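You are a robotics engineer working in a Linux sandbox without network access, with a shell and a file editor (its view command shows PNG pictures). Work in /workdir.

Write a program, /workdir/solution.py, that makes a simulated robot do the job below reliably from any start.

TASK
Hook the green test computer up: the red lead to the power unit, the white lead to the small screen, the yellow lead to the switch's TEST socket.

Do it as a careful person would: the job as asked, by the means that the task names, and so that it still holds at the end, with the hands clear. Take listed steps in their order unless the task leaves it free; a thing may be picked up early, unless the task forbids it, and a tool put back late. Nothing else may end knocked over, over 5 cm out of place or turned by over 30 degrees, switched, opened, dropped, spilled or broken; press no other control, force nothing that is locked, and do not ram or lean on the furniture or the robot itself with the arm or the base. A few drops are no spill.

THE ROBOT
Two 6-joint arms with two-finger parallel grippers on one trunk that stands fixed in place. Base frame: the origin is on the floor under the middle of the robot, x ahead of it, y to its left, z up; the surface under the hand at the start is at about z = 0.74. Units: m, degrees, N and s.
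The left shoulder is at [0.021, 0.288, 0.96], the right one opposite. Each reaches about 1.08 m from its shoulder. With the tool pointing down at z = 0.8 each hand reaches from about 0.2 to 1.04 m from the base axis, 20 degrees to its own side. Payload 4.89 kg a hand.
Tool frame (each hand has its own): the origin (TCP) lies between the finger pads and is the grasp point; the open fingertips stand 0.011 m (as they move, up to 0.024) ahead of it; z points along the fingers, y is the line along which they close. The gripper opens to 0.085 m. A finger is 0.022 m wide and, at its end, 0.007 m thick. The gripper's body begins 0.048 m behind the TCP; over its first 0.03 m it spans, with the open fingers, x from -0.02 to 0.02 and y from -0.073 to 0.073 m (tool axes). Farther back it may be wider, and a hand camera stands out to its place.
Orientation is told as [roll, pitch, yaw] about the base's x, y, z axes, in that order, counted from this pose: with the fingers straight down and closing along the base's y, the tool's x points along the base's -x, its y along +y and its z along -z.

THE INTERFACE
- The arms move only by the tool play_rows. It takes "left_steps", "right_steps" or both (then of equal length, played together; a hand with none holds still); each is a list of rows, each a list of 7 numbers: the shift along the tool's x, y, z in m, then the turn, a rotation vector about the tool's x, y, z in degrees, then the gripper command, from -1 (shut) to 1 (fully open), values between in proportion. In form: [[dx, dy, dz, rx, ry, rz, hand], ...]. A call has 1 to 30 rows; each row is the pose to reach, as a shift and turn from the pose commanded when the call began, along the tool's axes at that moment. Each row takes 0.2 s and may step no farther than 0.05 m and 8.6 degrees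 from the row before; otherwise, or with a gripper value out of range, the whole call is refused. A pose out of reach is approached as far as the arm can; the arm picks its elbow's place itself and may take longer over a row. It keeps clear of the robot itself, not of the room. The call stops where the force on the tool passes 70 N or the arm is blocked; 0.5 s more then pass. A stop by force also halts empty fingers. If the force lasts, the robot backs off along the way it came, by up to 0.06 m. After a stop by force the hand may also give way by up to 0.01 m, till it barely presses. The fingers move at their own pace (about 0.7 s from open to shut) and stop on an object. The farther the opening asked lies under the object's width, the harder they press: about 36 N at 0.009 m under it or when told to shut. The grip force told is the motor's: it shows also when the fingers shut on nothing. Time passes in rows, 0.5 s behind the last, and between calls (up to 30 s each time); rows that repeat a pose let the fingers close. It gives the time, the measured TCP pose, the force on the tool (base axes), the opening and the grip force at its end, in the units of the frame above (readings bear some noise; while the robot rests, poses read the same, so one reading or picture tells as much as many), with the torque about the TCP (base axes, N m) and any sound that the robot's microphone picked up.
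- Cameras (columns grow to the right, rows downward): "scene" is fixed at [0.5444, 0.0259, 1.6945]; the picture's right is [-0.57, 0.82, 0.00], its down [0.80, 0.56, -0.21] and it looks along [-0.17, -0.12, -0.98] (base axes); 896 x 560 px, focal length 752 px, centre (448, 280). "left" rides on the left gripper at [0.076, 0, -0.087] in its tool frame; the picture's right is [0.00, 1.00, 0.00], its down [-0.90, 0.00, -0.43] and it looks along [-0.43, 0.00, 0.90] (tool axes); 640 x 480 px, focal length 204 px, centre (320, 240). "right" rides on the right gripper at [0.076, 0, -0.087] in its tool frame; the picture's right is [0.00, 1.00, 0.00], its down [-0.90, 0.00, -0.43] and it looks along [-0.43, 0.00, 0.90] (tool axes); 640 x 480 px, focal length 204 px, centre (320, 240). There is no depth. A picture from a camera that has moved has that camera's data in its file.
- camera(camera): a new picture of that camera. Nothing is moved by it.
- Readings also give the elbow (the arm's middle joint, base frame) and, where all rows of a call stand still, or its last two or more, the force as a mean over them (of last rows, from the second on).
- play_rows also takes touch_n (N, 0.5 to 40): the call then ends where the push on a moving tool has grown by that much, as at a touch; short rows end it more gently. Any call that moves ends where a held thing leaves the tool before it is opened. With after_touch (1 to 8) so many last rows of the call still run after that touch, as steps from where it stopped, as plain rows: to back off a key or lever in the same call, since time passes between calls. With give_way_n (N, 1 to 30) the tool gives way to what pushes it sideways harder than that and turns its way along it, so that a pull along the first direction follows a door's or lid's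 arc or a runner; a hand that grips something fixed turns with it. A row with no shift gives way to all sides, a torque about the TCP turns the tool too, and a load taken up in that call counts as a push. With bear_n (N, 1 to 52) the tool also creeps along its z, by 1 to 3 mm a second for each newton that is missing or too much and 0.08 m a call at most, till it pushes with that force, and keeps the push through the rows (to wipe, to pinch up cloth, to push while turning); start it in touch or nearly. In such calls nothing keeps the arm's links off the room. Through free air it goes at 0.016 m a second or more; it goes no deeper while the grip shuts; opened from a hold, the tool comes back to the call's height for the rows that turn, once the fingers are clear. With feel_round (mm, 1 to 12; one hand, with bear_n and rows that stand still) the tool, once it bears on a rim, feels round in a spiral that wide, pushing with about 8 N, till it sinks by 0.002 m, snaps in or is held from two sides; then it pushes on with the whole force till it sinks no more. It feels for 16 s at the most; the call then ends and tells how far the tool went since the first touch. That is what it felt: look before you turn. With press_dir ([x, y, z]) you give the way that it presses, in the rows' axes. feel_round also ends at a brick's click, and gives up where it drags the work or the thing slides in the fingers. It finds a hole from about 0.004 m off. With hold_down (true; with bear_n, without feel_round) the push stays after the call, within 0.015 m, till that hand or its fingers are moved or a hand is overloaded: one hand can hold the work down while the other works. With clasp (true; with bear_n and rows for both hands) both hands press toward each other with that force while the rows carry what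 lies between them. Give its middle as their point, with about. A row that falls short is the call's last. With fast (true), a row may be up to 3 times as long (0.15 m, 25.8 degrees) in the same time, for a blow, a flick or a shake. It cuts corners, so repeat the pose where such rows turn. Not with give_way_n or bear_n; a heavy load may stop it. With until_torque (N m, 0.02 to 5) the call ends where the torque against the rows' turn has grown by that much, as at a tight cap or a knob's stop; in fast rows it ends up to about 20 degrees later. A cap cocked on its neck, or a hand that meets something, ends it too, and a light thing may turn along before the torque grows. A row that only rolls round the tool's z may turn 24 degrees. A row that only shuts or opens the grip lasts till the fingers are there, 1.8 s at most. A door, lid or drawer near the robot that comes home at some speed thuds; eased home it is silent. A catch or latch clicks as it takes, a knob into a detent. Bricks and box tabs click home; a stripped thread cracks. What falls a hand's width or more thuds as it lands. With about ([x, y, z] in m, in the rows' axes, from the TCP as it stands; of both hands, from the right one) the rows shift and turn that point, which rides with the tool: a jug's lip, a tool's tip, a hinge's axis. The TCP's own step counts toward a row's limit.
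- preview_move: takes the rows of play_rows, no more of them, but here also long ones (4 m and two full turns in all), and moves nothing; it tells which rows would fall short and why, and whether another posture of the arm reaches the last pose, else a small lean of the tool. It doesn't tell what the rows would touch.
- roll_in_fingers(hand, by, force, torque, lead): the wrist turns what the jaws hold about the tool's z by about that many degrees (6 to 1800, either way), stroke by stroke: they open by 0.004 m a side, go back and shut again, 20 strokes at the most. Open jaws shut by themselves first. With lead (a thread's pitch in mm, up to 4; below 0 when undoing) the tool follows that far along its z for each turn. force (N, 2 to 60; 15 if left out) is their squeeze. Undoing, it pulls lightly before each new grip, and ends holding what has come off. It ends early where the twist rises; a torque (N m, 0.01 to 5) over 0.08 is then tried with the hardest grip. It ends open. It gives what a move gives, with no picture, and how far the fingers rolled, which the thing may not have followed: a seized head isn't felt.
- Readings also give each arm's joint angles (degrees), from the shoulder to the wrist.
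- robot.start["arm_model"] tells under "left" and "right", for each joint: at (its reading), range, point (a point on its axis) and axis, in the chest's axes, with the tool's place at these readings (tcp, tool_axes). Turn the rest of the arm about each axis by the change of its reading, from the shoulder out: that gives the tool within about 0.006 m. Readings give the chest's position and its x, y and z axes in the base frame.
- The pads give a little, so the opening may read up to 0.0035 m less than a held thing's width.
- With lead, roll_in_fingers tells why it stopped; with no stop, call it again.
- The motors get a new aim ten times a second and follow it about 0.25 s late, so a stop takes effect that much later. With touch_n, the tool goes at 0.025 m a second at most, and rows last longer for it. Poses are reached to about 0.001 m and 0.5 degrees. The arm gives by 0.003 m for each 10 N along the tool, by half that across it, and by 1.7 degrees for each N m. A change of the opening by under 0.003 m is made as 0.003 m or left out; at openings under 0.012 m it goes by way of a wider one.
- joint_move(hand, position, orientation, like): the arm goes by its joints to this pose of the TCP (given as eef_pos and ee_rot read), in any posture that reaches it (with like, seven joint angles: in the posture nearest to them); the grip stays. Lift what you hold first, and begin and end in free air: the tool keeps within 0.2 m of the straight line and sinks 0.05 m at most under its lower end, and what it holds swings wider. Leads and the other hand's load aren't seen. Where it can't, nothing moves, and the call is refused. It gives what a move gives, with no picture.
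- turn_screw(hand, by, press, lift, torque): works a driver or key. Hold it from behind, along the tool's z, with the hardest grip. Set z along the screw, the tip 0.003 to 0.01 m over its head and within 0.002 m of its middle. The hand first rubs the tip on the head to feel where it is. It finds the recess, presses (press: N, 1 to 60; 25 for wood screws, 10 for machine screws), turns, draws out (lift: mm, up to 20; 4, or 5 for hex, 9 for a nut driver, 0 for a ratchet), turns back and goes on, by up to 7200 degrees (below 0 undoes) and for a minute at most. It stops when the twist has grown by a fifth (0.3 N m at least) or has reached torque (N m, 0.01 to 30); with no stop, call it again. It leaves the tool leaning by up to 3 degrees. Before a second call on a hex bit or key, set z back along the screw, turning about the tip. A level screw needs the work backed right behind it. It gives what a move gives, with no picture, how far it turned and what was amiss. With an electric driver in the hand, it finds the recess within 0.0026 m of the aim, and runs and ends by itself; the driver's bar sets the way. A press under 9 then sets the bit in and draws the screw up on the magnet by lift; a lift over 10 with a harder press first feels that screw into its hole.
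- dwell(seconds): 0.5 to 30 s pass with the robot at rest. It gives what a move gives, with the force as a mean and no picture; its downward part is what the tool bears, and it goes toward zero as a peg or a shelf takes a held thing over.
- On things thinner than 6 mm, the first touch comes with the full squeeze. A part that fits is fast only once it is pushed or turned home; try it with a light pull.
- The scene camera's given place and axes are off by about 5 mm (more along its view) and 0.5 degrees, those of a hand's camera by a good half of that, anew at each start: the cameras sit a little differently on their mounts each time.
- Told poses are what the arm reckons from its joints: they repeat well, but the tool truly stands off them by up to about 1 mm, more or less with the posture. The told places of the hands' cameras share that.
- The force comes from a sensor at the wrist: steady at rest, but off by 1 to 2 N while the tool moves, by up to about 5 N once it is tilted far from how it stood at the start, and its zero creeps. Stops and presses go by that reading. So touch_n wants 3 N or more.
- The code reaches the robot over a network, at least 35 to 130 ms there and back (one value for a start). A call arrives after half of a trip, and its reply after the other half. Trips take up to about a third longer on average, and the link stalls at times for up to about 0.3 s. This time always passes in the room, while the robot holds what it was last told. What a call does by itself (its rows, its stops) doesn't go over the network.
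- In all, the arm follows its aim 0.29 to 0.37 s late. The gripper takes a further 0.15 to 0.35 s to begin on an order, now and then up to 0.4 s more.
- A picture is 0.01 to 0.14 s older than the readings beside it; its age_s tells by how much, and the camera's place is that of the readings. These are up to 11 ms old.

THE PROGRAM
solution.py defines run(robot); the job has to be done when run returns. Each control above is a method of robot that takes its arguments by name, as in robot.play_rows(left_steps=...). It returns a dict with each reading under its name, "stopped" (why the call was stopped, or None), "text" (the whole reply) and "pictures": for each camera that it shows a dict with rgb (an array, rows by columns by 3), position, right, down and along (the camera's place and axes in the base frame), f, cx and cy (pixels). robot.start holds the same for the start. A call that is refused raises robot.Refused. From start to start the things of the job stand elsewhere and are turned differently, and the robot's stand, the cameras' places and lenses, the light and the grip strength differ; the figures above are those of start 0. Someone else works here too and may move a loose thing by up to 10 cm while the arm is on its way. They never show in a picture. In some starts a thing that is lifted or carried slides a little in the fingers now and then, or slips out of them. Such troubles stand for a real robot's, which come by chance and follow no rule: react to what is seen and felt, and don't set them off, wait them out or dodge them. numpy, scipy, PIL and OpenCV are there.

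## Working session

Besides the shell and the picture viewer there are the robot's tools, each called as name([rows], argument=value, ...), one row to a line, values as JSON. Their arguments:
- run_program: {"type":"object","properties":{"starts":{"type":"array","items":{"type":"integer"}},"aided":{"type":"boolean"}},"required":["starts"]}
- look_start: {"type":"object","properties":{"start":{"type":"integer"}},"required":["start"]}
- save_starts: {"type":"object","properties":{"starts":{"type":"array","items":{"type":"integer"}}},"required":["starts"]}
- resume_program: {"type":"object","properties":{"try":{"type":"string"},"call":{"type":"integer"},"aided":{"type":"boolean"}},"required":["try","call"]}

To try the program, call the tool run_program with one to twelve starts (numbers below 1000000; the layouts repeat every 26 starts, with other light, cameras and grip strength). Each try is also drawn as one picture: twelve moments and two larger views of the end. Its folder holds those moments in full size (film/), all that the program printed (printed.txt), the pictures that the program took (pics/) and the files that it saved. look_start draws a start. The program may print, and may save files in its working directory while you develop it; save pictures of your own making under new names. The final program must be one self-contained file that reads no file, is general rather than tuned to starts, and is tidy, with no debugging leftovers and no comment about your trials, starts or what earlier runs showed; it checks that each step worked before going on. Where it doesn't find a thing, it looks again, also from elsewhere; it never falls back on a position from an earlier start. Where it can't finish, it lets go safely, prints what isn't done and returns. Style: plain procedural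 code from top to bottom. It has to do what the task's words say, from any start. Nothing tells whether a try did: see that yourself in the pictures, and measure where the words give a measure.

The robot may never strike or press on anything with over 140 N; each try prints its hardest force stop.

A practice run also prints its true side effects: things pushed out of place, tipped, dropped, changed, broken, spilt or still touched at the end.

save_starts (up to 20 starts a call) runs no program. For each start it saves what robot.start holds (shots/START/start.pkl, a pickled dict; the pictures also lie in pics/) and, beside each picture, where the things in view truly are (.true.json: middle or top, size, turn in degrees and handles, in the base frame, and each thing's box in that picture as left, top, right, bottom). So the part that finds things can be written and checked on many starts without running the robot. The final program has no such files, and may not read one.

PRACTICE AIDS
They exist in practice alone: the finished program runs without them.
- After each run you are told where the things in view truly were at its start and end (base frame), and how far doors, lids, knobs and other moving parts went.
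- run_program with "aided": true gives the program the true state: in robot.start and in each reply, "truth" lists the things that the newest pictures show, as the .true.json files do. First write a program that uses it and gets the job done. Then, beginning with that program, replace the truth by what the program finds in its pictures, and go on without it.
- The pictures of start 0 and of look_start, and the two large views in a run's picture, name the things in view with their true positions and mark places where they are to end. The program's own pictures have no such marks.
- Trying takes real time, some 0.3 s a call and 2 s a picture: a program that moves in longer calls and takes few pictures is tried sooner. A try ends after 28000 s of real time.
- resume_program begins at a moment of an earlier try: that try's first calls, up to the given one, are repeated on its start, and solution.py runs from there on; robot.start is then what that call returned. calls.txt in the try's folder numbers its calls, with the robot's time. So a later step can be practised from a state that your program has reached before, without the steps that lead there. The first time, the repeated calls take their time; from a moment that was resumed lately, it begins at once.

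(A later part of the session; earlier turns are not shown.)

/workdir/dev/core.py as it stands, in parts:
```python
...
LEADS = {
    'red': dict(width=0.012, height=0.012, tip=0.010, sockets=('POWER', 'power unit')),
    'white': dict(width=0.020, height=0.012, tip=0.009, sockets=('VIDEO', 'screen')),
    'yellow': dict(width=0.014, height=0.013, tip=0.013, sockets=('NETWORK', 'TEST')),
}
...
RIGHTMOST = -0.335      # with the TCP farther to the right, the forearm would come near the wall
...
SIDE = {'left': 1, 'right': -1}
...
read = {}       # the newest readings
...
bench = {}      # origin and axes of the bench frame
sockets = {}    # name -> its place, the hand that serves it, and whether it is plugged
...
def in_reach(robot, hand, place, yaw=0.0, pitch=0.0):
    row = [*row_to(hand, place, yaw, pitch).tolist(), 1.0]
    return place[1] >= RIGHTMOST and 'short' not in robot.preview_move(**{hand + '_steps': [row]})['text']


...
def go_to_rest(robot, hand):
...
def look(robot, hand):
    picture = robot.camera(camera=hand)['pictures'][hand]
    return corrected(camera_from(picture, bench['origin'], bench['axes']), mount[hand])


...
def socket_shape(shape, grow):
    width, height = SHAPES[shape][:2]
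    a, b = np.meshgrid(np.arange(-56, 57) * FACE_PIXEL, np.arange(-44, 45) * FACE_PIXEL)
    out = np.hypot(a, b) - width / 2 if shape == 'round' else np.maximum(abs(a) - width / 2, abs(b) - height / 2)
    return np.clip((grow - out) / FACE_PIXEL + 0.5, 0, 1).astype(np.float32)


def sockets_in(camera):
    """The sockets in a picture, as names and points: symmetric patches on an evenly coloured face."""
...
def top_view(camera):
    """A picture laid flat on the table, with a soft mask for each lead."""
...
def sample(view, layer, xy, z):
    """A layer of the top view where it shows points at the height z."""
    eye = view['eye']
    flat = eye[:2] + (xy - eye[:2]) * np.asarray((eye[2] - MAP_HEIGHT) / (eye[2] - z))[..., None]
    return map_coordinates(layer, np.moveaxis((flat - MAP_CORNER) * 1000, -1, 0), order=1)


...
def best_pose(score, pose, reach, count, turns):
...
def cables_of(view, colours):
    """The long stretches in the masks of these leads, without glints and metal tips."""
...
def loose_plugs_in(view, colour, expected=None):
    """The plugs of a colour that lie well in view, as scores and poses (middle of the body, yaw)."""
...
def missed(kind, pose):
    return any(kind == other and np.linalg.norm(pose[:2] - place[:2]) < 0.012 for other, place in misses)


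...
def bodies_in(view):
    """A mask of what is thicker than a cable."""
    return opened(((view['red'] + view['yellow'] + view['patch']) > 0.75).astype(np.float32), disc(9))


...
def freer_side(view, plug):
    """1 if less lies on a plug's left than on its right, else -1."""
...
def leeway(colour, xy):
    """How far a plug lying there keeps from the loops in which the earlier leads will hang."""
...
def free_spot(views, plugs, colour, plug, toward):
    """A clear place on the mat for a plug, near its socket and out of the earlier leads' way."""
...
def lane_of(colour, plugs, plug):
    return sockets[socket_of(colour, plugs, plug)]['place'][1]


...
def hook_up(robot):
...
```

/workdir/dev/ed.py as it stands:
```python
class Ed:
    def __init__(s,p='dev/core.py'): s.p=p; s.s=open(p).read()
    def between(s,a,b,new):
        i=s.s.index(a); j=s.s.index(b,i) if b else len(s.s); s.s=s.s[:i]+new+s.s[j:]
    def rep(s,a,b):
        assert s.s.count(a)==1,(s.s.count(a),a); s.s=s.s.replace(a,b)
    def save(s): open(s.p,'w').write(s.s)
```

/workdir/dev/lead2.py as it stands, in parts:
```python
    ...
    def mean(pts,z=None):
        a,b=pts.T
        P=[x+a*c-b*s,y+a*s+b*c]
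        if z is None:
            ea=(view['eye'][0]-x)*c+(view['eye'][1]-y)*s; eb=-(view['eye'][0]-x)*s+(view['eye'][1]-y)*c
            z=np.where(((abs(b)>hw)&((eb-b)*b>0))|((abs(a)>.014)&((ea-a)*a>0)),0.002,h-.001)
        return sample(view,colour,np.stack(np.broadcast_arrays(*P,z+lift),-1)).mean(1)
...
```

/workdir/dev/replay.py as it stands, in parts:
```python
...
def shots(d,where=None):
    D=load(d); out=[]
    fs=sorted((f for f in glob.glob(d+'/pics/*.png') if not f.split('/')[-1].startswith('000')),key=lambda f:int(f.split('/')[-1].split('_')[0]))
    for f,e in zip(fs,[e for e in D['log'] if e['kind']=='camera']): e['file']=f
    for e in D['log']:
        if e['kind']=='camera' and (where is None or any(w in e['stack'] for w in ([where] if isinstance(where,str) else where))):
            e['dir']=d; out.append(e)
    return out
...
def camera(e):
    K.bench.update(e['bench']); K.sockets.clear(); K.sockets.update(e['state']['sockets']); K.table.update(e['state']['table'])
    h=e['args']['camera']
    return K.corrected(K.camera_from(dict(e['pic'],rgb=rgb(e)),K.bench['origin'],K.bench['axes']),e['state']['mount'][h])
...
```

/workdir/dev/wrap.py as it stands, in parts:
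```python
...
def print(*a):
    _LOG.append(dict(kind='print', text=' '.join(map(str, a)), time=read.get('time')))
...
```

View /workdir/tmp/a.png

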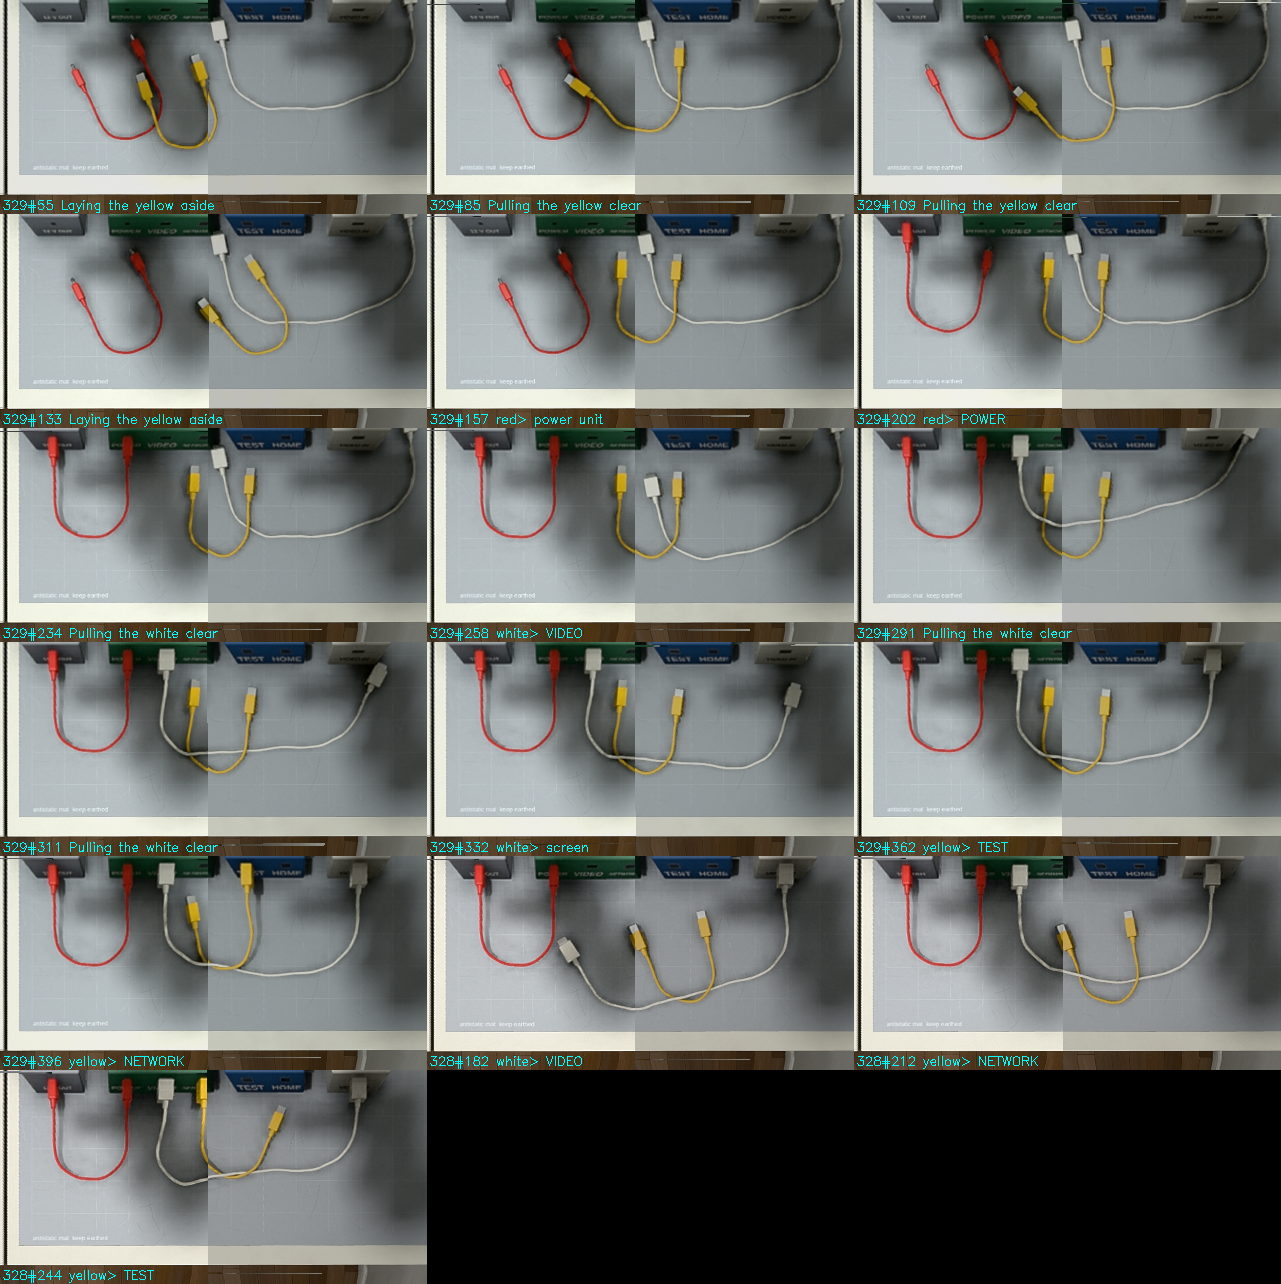

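```bash
cd /workdir && awk 'length>120{print NR": "length": "$0}' dev/core.py; python - <<'E'
import ast,re
s=open('/workdir/dev/core.py').read(); t=ast.parse(s)
names=[n.name for n in t.body if isinstance(n,ast.FunctionDef)]+[x.id for n in t.body if isinstance(n,ast.Assign) for tg in n.targets for x in ast.walk(tg) if isinstance(x,ast.Name)]
print('unused',[n for n in names if len(re.findall(r'\b'+n+r'\b',s))<2])
print('no doc',[n.name for n in t.body if isinstance(n,ast.FunctionDef) and not ast.get_docstring(n)])
E
python -m pyflakes dev/core.py 2>&1 | head; sed -n '/^def hanging_height/,/^def room_for/p;/^def pinch/,/^def still_holds/p;/^def plug_next_to/,$p' dev/core.py
```

```text
405: 122:                     for image in (drawn[y:y + h, x:x + w].astype(np.float32), label[top:top + height, left:left + width]))
814: 127:     spots = np.stack(np.meshgrid(np.arange(-0.17, -0.049, 0.005), np.arange(RIGHTMOST, 0.19, 0.004), [0.0]), -1).reshape(-1, 3)
815: 121:     cost = np.hypot(0.5 * (spots[:, 0] + 0.06), spots[:, 1] - toward) + 10 * np.maximum(0.012 - leeway(colour, spots), 0)
1162: 124:             if any(np.linalg.norm(point - socket['place']) < 0.004 for _, point in sockets_in(look(robot, socket['hand']))):
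unused ['run']
no doc ['ramp', 'to_base', 'to_bench', 'set_bench', 'here', 'take', 'in_reach', 'move', 'go_to_rest', 'corrected', 'look', 'project', 'socket_shape', 'disc', 'plug_score', 'best_pose', 'exact_pose', 'missed', 'is_home', 'leads_before', 'let_go', 'still_holds', 'lane_of', 'hook_up', 'run']
python3.13: No module named pyflakes
def hanging_height(points):
    """About how high a plugged lead hangs at these points."""
    return 0.003 + 0.033 * ramp(points[:, 0], -0.135, -0.05)


def bodies_in(view):
    """A mask of what is thicker than a cable."""
    return opened(((view['red'] + view['yellow'] + view['patch']) > 0.75).astype(np.float32), disc(9))


def is_covered(view, colour, plug):
    """Whether another lead passes over a plug, so that lifting the plug would take it along."""
    along = np.arange(0.004 - HALF_BODY, HALF_BODY + LEADS[colour]['tip'] + 0.001, 0.001)
    top = spread_out(plug, along, np.linspace(-0.35, 0.35, 5) * LEADS[colour]['width'])
    heights = {other: np.maximum(is_home(other) * hanging_height(top), 0.01) for other in LEADS if other != colour}
    return any((sample(view, cables_of(view, [other]), top, z) > 0.5).sum() > 5 for other, z in heights.items())


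def freer_side(view, plug):
    """1 if less lies on a plug's left than on its right, else -1."""
    things = 3 * bodies_in(view) + cables_of(view, LEADS)
    beside = np.arange(0.013, 0.05, 0.002)
    left, right = (np.mean(sample(view, things, spread_out(plug, np.arange(-0.02, 0.021, 0.002), side * beside), 0.008)
                           .reshape(len(beside), -1).mean(1) / beside ** 2) for side in (1, -1))
    return 1 if left < right else -1


def room_for_fingers(view, colour, pose, width, lows):
def pinch(robot, hand, grip, yaw, width):
    """Lowers the fingers around something on the mat and shuts them. True if they hold that width."""
    place, aim[hand]['gap'], low = grip
    move(robot, hand, [*place, TRAVEL], yaw, rest=3)
    mat, unloaded = table[hand] + TIP_SHUT, read[hand + '_ft_force'][2]
    arrived = move(robot, hand, [*place, mat + low], yaw, step=0.01, touch=5)
    if read[hand + '_ft_force'][2] > unloaded + 2.5 or not arrived and here(hand)[2] > mat + low + 0.0012:
        # Fingers that have come down on a cable can still take a plug from just above that cable.
        if width < CABLE or here(hand)[2] > mat + OVER_CABLE:
            rise(robot, hand)
            return False
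        move(robot, hand, [*place, mat + OVER_CABLE], yaw, step=0.002)
    if abs(set_gap(robot, hand, 0) - width) > 0.0025:
        set_gap(robot, hand, grip[1])
        rise(robot, hand, touch=6)
        return False
    return True


def pull_cable(robot, hand, view, colour, poses, reach, side=None, lengthwise=True):
    """Grips a cable at the first of these poses with room and draws it on or aside. False if there is no room."""
    for pose in poses:
        grip = None if missed('cable', pose) else room_for_fingers(view, colour, pose, CABLE, [ON_MAT])
        yaw = (pose[2] + 90) % 180 - 90
        if grip and pose[0] > -0.24 and in_reach(robot, hand, [*grip[0], TRAVEL], yaw):
            print(f'Pulling the {colour} plug clear by its cable.')
            misses.append(('cable', pose))
            if pinch(robot, hand, grip, yaw, CABLE - 0.001):
                start, away = here(hand), -ahead(pose[2]) * lengthwise
                back = np.clip(pose[0] + reach * away[0], -0.23, -0.06) - pose[0]
                aside = (side or np.sign(away[1])) * np.sqrt(max(reach ** 2 - back ** 2, 0))
                if shift(robot, hand, [back, max(aside, RIGHTMOST - start[1]), 0.003], step=0.006, touch=4):
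                    misses.clear()
                # The fingers leave the way they came, so that no cable they have pushed stays caught on them.
                set_gap(robot, hand, CABLE + 0.010)
                shift(robot, hand, [*(0.2 * (start - here(hand))[:2]), 0.014], step=0.006, touch=4)
                shift(robot, hand, [*(0.5 * (start - here(hand))[:2]), 0.02], step=0.006, touch=4)
                rise(robot, hand, touch=4)
            return True
    return False


def pull_through(robot, hand, colour, expected, by, lane):
    """Draws a plug out from under another lead. False if its cable can't be gripped beyond that lead."""
    view, plug = close_look(robot, hand, colour, expected)
    cable = [] if plug is None else cable_behind(view, colour, plug)
    covered = covered_stretch(view, colour, cable, by)
    return covered > 0 and pull_cable(robot, hand, view, colour, cable[covered + 4:],
                                      min(0.004 * covered + 0.06, 0.11), np.sign(lane - plug[1]))


def pull_clear(robot, hand, view, colour, plug, tries):
    """Draws a plug back by its cable, or to the side where that hasn't helped."""
    cable = cable_behind(view, colour, plug)[2:]
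    if tries > 2 and tries % 2 and plug[0] < -0.045 and plug[1] > RIGHTMOST:
        return pull_cable(robot, hand, view, colour, cable, 0.055, freer_side(view, plug), lengthwise=False)
    return pull_cable(robot, hand, view, colour, cable, max(0.035, plug[0] + 0.06, RIGHTMOST + 0.03 - plug[1]))


def grip_on(view, colour, plug, forwards):
    """The first of these distances ahead of a plug's usual grip where the fingers have room, and the grip there."""
    for forward in forwards:
        pose = np.append(plug[:2] + (forward - GRIP_BACK) * ahead(plug[2]), plug[2])
        grip = room_for_fingers(view, colour, pose, LEADS[colour]['width'], [ON_MAT, OVER_CABLE])
        if grip and not missed('body', grip[0]):
            return forward, grip
    return 0.0, None


def pick_up(robot, hand, colour, expected, tries):
    """Grips a plug by its body, at need by its front end. Without room for that, it is pulled clear instead."""
    lead = LEADS[colour]
    view, plug = close_look(robot, hand, colour, expected)
    if plug is None:
        if tries < 3 or not pull_clear(robot, hand, view, colour, expected, tries):
            print(f'The {colour} plug is not where it was seen.')
            misses.append(('nothing', expected))
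        return False
    middle = plug[:2] - GRIP_BACK * ahead(plug[2])
    forward, grip = grip_on(view, colour, plug, [0.0, 0.008, 0.016] if tries > 1 else [0.0])
    reached = abs(plug[2]) < MOST_YAW and in_reach(robot, hand, [*middle, TRAVEL], plug[2])
    if grip is None or not reached or tries < 6 and is_covered(view, colour, plug):
        if pull_clear(robot, hand, view, colour, plug, tries) or not reached or plug[0] > -0.03:
            return False
        grip = grip or (middle, lead['width'] + 0.005, OVER_CABLE)
    if not pinch(robot, hand, grip, plug[2], lead['width']):
        print(f'The fingers did not get the {colour} plug.')
        misses.append(('body', grip[0]))
        return False
    misses.clear()
    aim[hand]['held'] = dict(colour=colour, forward=forward, over=here(hand)[2] - table[hand] - lead['height'] / 2)
    return True


def still_holds(hand):
def plug_next_to(views, plugs, colour):
    """The plug of a later lead with most of this lead around it: it may hide or hem in a plug of this one."""
    around = np.arange(-0.026, 0.027, 0.002)
    best, most = None, 0.02
    for other in list(plugs)[1:]:
        for plug in plugs[other]:
            view = min(views[:2], key=lambda v: abs(v['eye'][1] - plug[1]))
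            lead = np.maximum(view[colour], view['patch'] * (colour == 'white'))
            share = sample(view, lead, spread_out(plug, around - 0.01, around), 0.008).mean()
            if share > most:
                best, most = (other, plug), share
    return best


def handle(robot, views, plugs, colour, plug, plug_in, tries):
    """Takes one step with a plug: frees it, lays it near its socket, or plugs it in."""
    name, lane = socket_of(colour, plugs, plug), lane_of(colour, plugs, plug)
    hand = hand_for(robot, plug, sockets[name]['hand'])
    if hand is None:
        raise CannotFinish(f'the {colour} plug lies out of reach')
    if hand not in table:
        feel_table(robot, hand, views)
    by = pinned_by(views, colour, plug, lane) if tries < 6 else None
    if by and pull_through(robot, hand, colour, plug, by, lane) or not pick_up(robot, hand, colour, plug, tries):
        return
    if not plug_in or hand != sockets[name]['hand'] or aim[hand]['held']['forward']:
        print(f'Laying the {colour} plug aside.')
        put_down(robot, hand, free_spot(views, plugs, colour, plug, lane))
    elif push_home(robot, hand, name):
        let_go(robot, hand)
        sockets[name]['plugged'] = True
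        print(f'The {colour} plug is home: {name}.')
    else:
        print(f'The {colour} plug did not go home: {name}.')
        put_down(robot, hand)


def connect(robot, colour):
    """Plugs both ends of a lead in, after laying aside the later leads' plugs that are in its way."""
    names = LEADS[colour]['sockets']
    later = [c for c in LEADS if colour in leads_before(c) and not is_home(c)]
    clearings = tries = 0
    while not is_home(colour):
        tries += 1
        if tries > 14:
            raise CannotFinish(f'the {colour} lead would not go in')
        plugged = sum(sockets[name]['plugged'] for name in names)
        clearing, stuck = clearings < 7 and not plugged, tries in (6, 10)
        views, plugs = overview(robot, [colour] + (later if clearing or stuck else []))
        if clearing and (in_the_way := plug_in_the_way(views, plugs)):
            clearings, tries = clearings + 1, 0
            handle(robot, views, plugs, *in_the_way, plug_in=False, tries=clearings)
        elif stuck and (neighbour := plug_next_to(views, plugs, colour)):
            handle(robot, views, plugs, *neighbour, plug_in=False, tries=tries)
        elif plugs[colour]:
            handle(robot, views, plugs, colour, first_to_move(colour, plugs), plug_in=True, tries=tries)
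        else:
            print(f'The {colour} plug is not to be seen.')
            misses[:] = [miss for miss in misses if miss[0] != 'nothing']
            tries = next(count for count in (5, 9, 14) if count >= tries)
        if sum(sockets[name]['plugged'] for name in names) > plugged:
            tries = 0


def check_sockets(robot):
    """Looks at each socket that has been plugged; one that shows its empty mouth has lost its plug."""
    for name, socket in sorted(sockets.items(), key=lambda pair: pair[1]['place'][1]):
        if socket['plugged'] and travel(robot, socket['hand'], [0.012, socket['place'][1], TRAVEL + 0.01], pitch=-25):
            if any(np.linalg.norm(point - socket['place']) < 0.004 for _, point in sockets_in(look(robot, socket['hand']))):
                print(f'The plug has come out again: {name}.')
                socket['plugged'] = False
    heard.clear()


def hook_up(robot):
    for _ in range(8):
        colour = next((colour for colour in LEADS if not is_home(colour)), None)
        if colour is None:
            return
        connect(robot, colour)
        if all(map(is_home, LEADS)) or any('pop' in sound for sound in heard):
            check_sockets(robot)


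def run(robot):
    for store in (read, aim, mount, table, bench, sockets, heard, misses):
        store.clear()
    take(robot.start)
    for hand in SIDE:
        place, axes = measured(hand)
        aim[hand] = dict(place=place, axes=axes, gap=OPEN, held=None)
    try:
        find_computer(robot)
        for hand in ('left', 'right'):
            calibrate(robot, hand)
        find_front(robot)
        find_sockets(robot)
        hook_up(robot)
    except (CannotFinish, robot.Refused) as trouble:
        print('Cannot finish:', trouble)
    for hand in SIDE:
        if aim[hand]['held']:
            put_down(robot, hand)
        go_to_rest(robot, hand)
    for colour, lead in LEADS.items():
        for name in lead['sockets']:
            if not sockets.get(name, {}).get('plugged'):
                print(f'Not done: the {colour} lead is not in the socket {name}.')
```

```bash
cd /workdir && cat > dev/e1.py <<'E'
import sys; sys.path.insert(0,'dev')
from ed import Ed
E=Ed()
E.rep('''# Socket shapes:''','''MOST_TRIES = 14         # steps that are spent on one plug before giving up
STUCK = (6, 10)         # the tries that go to a neighbouring plug; from the first on, a plug may lift other leads
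# Socket shapes:''')
E.rep('''    x, y, w, h = cv2.boundingRect(drawn)
    drawn, label = (cv2.GaussianBlur(cv2.resize(image, (96, 24), interpolation=cv2.INTER_AREA), (0, 0), 2)
                    for image in (drawn[y:y + h, x:x + w].astype(np.float32), label[top:top + height, left:left + width]))
''','''    x, y, w, h = cv2.boundingRect(drawn)
    words = drawn[y:y + h, x:x + w].astype(np.float32), label[top:top + height, left:left + width]
    drawn, label = (cv2.GaussianBlur(cv2.resize(image, (96, 24), interpolation=cv2.INTER_AREA), (0, 0), 2)
                    for image in words)
''')
E.rep('''def spread_out(poses''','''def pose_grid(xs, ys, yaws=(0.0,)):
    """All poses (x, y, yaw) that these values make."""
    return np.stack(np.meshgrid(xs, ys, yaws), -1).reshape(-1, 3)


def spread_out(poses''')
E.rep("poses = pose + np.stack(np.meshgrid(offsets, offsets, turns), -1).reshape(-1, 3)","poses = pose + pose_grid(offsets, offsets, turns)")
E.rep("lines = np.stack(np.meshgrid([0.0], np.arange(-0.45, 0.25, 0.001), np.arange(-30, 31, 10.0)), -1).reshape(-1, 3)","lines = pose_grid([0.0], np.arange(-0.45, 0.25, 0.001), np.arange(-30, 31, 10.0))")
E.rep("spots = np.stack(np.meshgrid(np.arange(-0.17, -0.049, 0.005), np.arange(RIGHTMOST, 0.19, 0.004), [0.0]), -1).reshape(-1, 3)","spots = pose_grid(np.arange(-0.17, -0.049, 0.005), np.arange(RIGHTMOST, 0.19, 0.004))")
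E.rep('''    cost = np.hypot(0.5 * (spots[:, 0] + 0.06), spots[:, 1] - toward) + 10 * np.maximum(0.012 - leeway(colour, spots), 0)
''','''    cost = np.hypot(0.5 * (spots[:, 0] + 0.06), spots[:, 1] - toward)
    cost += 10 * np.maximum(0.012 - leeway(colour, spots), 0)
''')
E.rep('''    spots = np.stack(np.meshgrid(np.arange(-0.2, -0.06, 0.01), SIDE[hand] * np.arange(0.02, 0.2, 0.01), [0.0]), -1)
    spots = spots.reshape(-1, 3)
''','''    spots = pose_grid(np.arange(-0.2, -0.06, 0.01), SIDE[hand] * np.arange(0.02, 0.2, 0.01))
''')
E.rep('''            if any(np.linalg.norm(point - socket['place']) < 0.004 for _, point in sockets_in(look(robot, socket['hand']))):
''','''            mouths = sockets_in(look(robot, socket['hand']))
            if any(np.linalg.norm(point - socket['place']) < 0.004 for _, point in mouths):
''')
E.rep('''def pinned_by(''','''def view_of(views, plug):
    """Of an overview's two main views, the one that shows this plug best."""
    return min(views[:2], key=lambda view: abs(view['eye'][1] - plug[1]))


def pinned_by(''')
E.rep("""    view = min(views[:2], key=lambda v: abs(v['eye'][1] - plug[1]))
    cable =""","""    view = view_of(views, plug)
    cable =""")
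E.rep("            view = min(views[:2], key=lambda v: abs(v['eye'][1] - plug[1]))\n","            view = view_of(views, plug)\n")
E.between('def freer_side','def room_for_fingers','''def freer_side(view, plug):
    """1 if less lies on a plug's left than on its right, else -1. What is near counts most."""
    things = 3 * bodies_in(view) + cables_of(view, LEADS)

    def crowding(side):
        return sum(sample(view, things, spread_out(plug, np.arange(-0.02, 0.021, 0.002), [side * away]), 0.008).mean()
                   / away ** 2 for away in np.arange(0.013, 0.05, 0.002))

    return 1 if crowding(1) < crowding(-1) else -1


''')
E.rep("tries < 6 and is_covered","tries < STUCK[0] and is_covered")
E.rep("if tries < 6 else None","if tries < STUCK[0] else None")
E.rep("if tries > 14:","if tries > MOST_TRIES:")
E.rep("tries in (6, 10)","tries in STUCK")
E.rep("tries = next(count for count in (5, 9, 14) if count >= tries)","tries = min((count - 1 for count in STUCK if count > tries), default=MOST_TRIES)")
E.rep('''def in_reach(robot, hand, place, yaw=0.0, pitch=0.0):
''','''def in_reach(robot, hand, place, yaw=0.0, pitch=0.0):
    """Whether the hand can take this pose, with its arm clear of the wall."""
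''')
E.rep('''def go_to_rest(robot, hand):
''','''def go_to_rest(robot, hand):
    """Takes a hand up and away from the bench."""
''')
E.rep('''def socket_shape(shape, grow):
''','''def socket_shape(shape, grow):
    """A mask of a socket's mouth, grown by this much all round."""
''')
E.rep('''def best_pose(score, pose, reach, count, turns):
''','''def best_pose(score, pose, reach, count, turns):
    """The pose with the highest score on a grid around this one, and that score."""
''')
E.rep('''def missed(kind, pose):
''','''def missed(kind, pose):
    """Whether a look ('nothing') or a grip ('body', 'cable') has already failed at this place."""
''')
E.rep('''def lane_of(colour, plugs, plug):
''','''def lane_of(colour, plugs, plug):
    """The y of the socket that a loose plug is meant for."""
''')
E.rep('''def hook_up(robot):
''','''def hook_up(robot):
    """Connects the leads in their order, and again any that has come out."""
''')
E.save()
E
python dev/e1.py && awk 'length>120{print NR": "length}' dev/core.py; grep -n -i -E "debug|trial|start [0-9]|layout|truth|open\(|pickle|TODO" dev/core.py; sed -n 1,58p dev/core.py
cat > dev/t.py <<'E'
import sys; sys.path.insert(0,'dev')
from replay import *
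import core_v6 as O
for d in ('023_start329','021_start238'):
  for e in shots('runs/'+d,'overview')[:8:2]:
    cam=camera(e); O.sockets.clear(); O.sockets.update(K.sockets); V=K.top_view(cam)
    P={c:[p for _,p in K.loose_plugs_in(V,c)] for c in K.LEADS}; Q={c:[p for _,p in O.loose_plugs_in(V,c)] for c in K.LEADS}
    ok=all(np.allclose(P[c],Q[c]) for c in P)
    for c in P:
        for p in P[c]:
            ok&=K.freer_side(V,p)==O.freer_side(V,p) and np.allclose(K.free_spot([V,V],P,c,p,-.1),O.free_spot([V,V],P,c,p,-.1)) and K.pinned_by([V,V],c,p,-.1)==O.pinned_by([V,V],c,p,-.1)
    print(ok,end=' ')
print([(t,min((c-1 for c in K.STUCK if c>t),default=K.MOST_TRIES))==(t,next(c for c in (5,9,14) if c>=t)) for t in range(1,15)])
E
python dev/t.py; cp dev/core.py dev/core_v7.py; cp dev/core.py solution.py; wc -l solution.py
```

```text
"""Hooks the green test computer up to the power unit, the small screen and the switch.

Unless a name says otherwise, places are in the bench frame: x is zero on the units' front faces
and negative in front of them, y runs to the left from the computer's middle, z is the height
above the table. Lengths are in metres, yaw and pitch in degrees.
"""
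import cv2
import numpy as np
from scipy.ndimage import map_coordinates
from scipy.optimize import least_squares
from scipy.spatial.transform import Rotation

# The leads in the order of the job, with their plugs' sizes and their sockets.
LEADS = {
    'red': dict(width=0.012, height=0.012, tip=0.010, sockets=('POWER', 'power unit')),
    'white': dict(width=0.020, height=0.012, tip=0.009, sockets=('VIDEO', 'screen')),
    'yellow': dict(width=0.014, height=0.013, tip=0.013, sockets=('NETWORK', 'TEST')),
}
SURE = {'red': 0.68, 'white': 0.8, 'yellow': 0.68}      # the least score of a real plug
HALF_BODY = 0.014       # half the length of a plug's body
GRIP_BACK = 0.002       # a plug is gripped this far behind the middle of its body
CABLE = 0.004           # a cable's thickness
ON_MAT, OVER_CABLE = 0.0008, 0.0046     # heights of the fingertips in a grip
ROCKING = [-3] * 2 + [3] * 4 + [-3] * 5 + [3] * 6       # steps of pitch for a plug that binds in its socket
MOST_TRIES = 14         # steps that are spent on one plug before giving up
STUCK = (6, 10)         # the tries that go to a neighbouring plug; from the first on, a plug may lift other leads
# Socket shapes: width, height, the name on the computer and the name on another unit.
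SHAPES = {
    'round': (0.0072, 0.0072, 'POWER', 'power unit'),
    'flat': (0.0168, 0.0072, 'VIDEO', 'screen'),
    'square': (0.0146, 0.0108, 'NETWORK', 'switch'),
}

TABLE = 0.74            # rough height of the table in the base frame; each hand feels it
OPEN = 0.085            # the gripper's full opening
TIP_OPEN, TIP_SHUT = 0.011, 0.0244      # fingertips ahead of the TCP
FINGER = 0.0075         # a fingertip's thickness
TRAVEL = 0.090          # TCP height at which fingers and a held plug pass over everything
RIGHTMOST = -0.335      # with the TCP farther to the right, the forearm would come near the wall
MOST_YAW = 130          # turned farther, the wrist might not come back the way it went
REST = {'left': (0.5, 0.36, 1.08), 'right': (0.5, -0.36, 1.05)}     # base frame
SIDE = {'left': 1, 'right': -1}
OTHER = {'left': 'right', 'right': 'left'}
POINTING_DOWN = np.diag([-1.0, 1.0, -1.0])

# The top view: its corner, its size in pixels of 1 mm, and the height of its plane.
MAP_CORNER, MAP_SIZE, MAP_HEIGHT = np.array([-0.33, -0.47]), (420, 740), 0.012
FACE_PIXEL = 0.00025    # pixel size of the view of the units' faces

read = {}       # the newest readings
aim = {}        # hand -> commanded place and axes (base frame) and opening
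mount = {}      # hand -> correction of its camera's pose
table = {}      # hand -> the table's height as that hand feels it
bench = {}      # origin and axes of the bench frame
sockets = {}    # name -> its place, the hand that serves it, and whether it is plugged
heard = []      # all sounds so far
misses = []     # what went wrong where, since a lead was last moved

True True True True True True True True [True, True, True, True, True, True, True, True, True, True, True, True, True, True]
1224 solution.py
```

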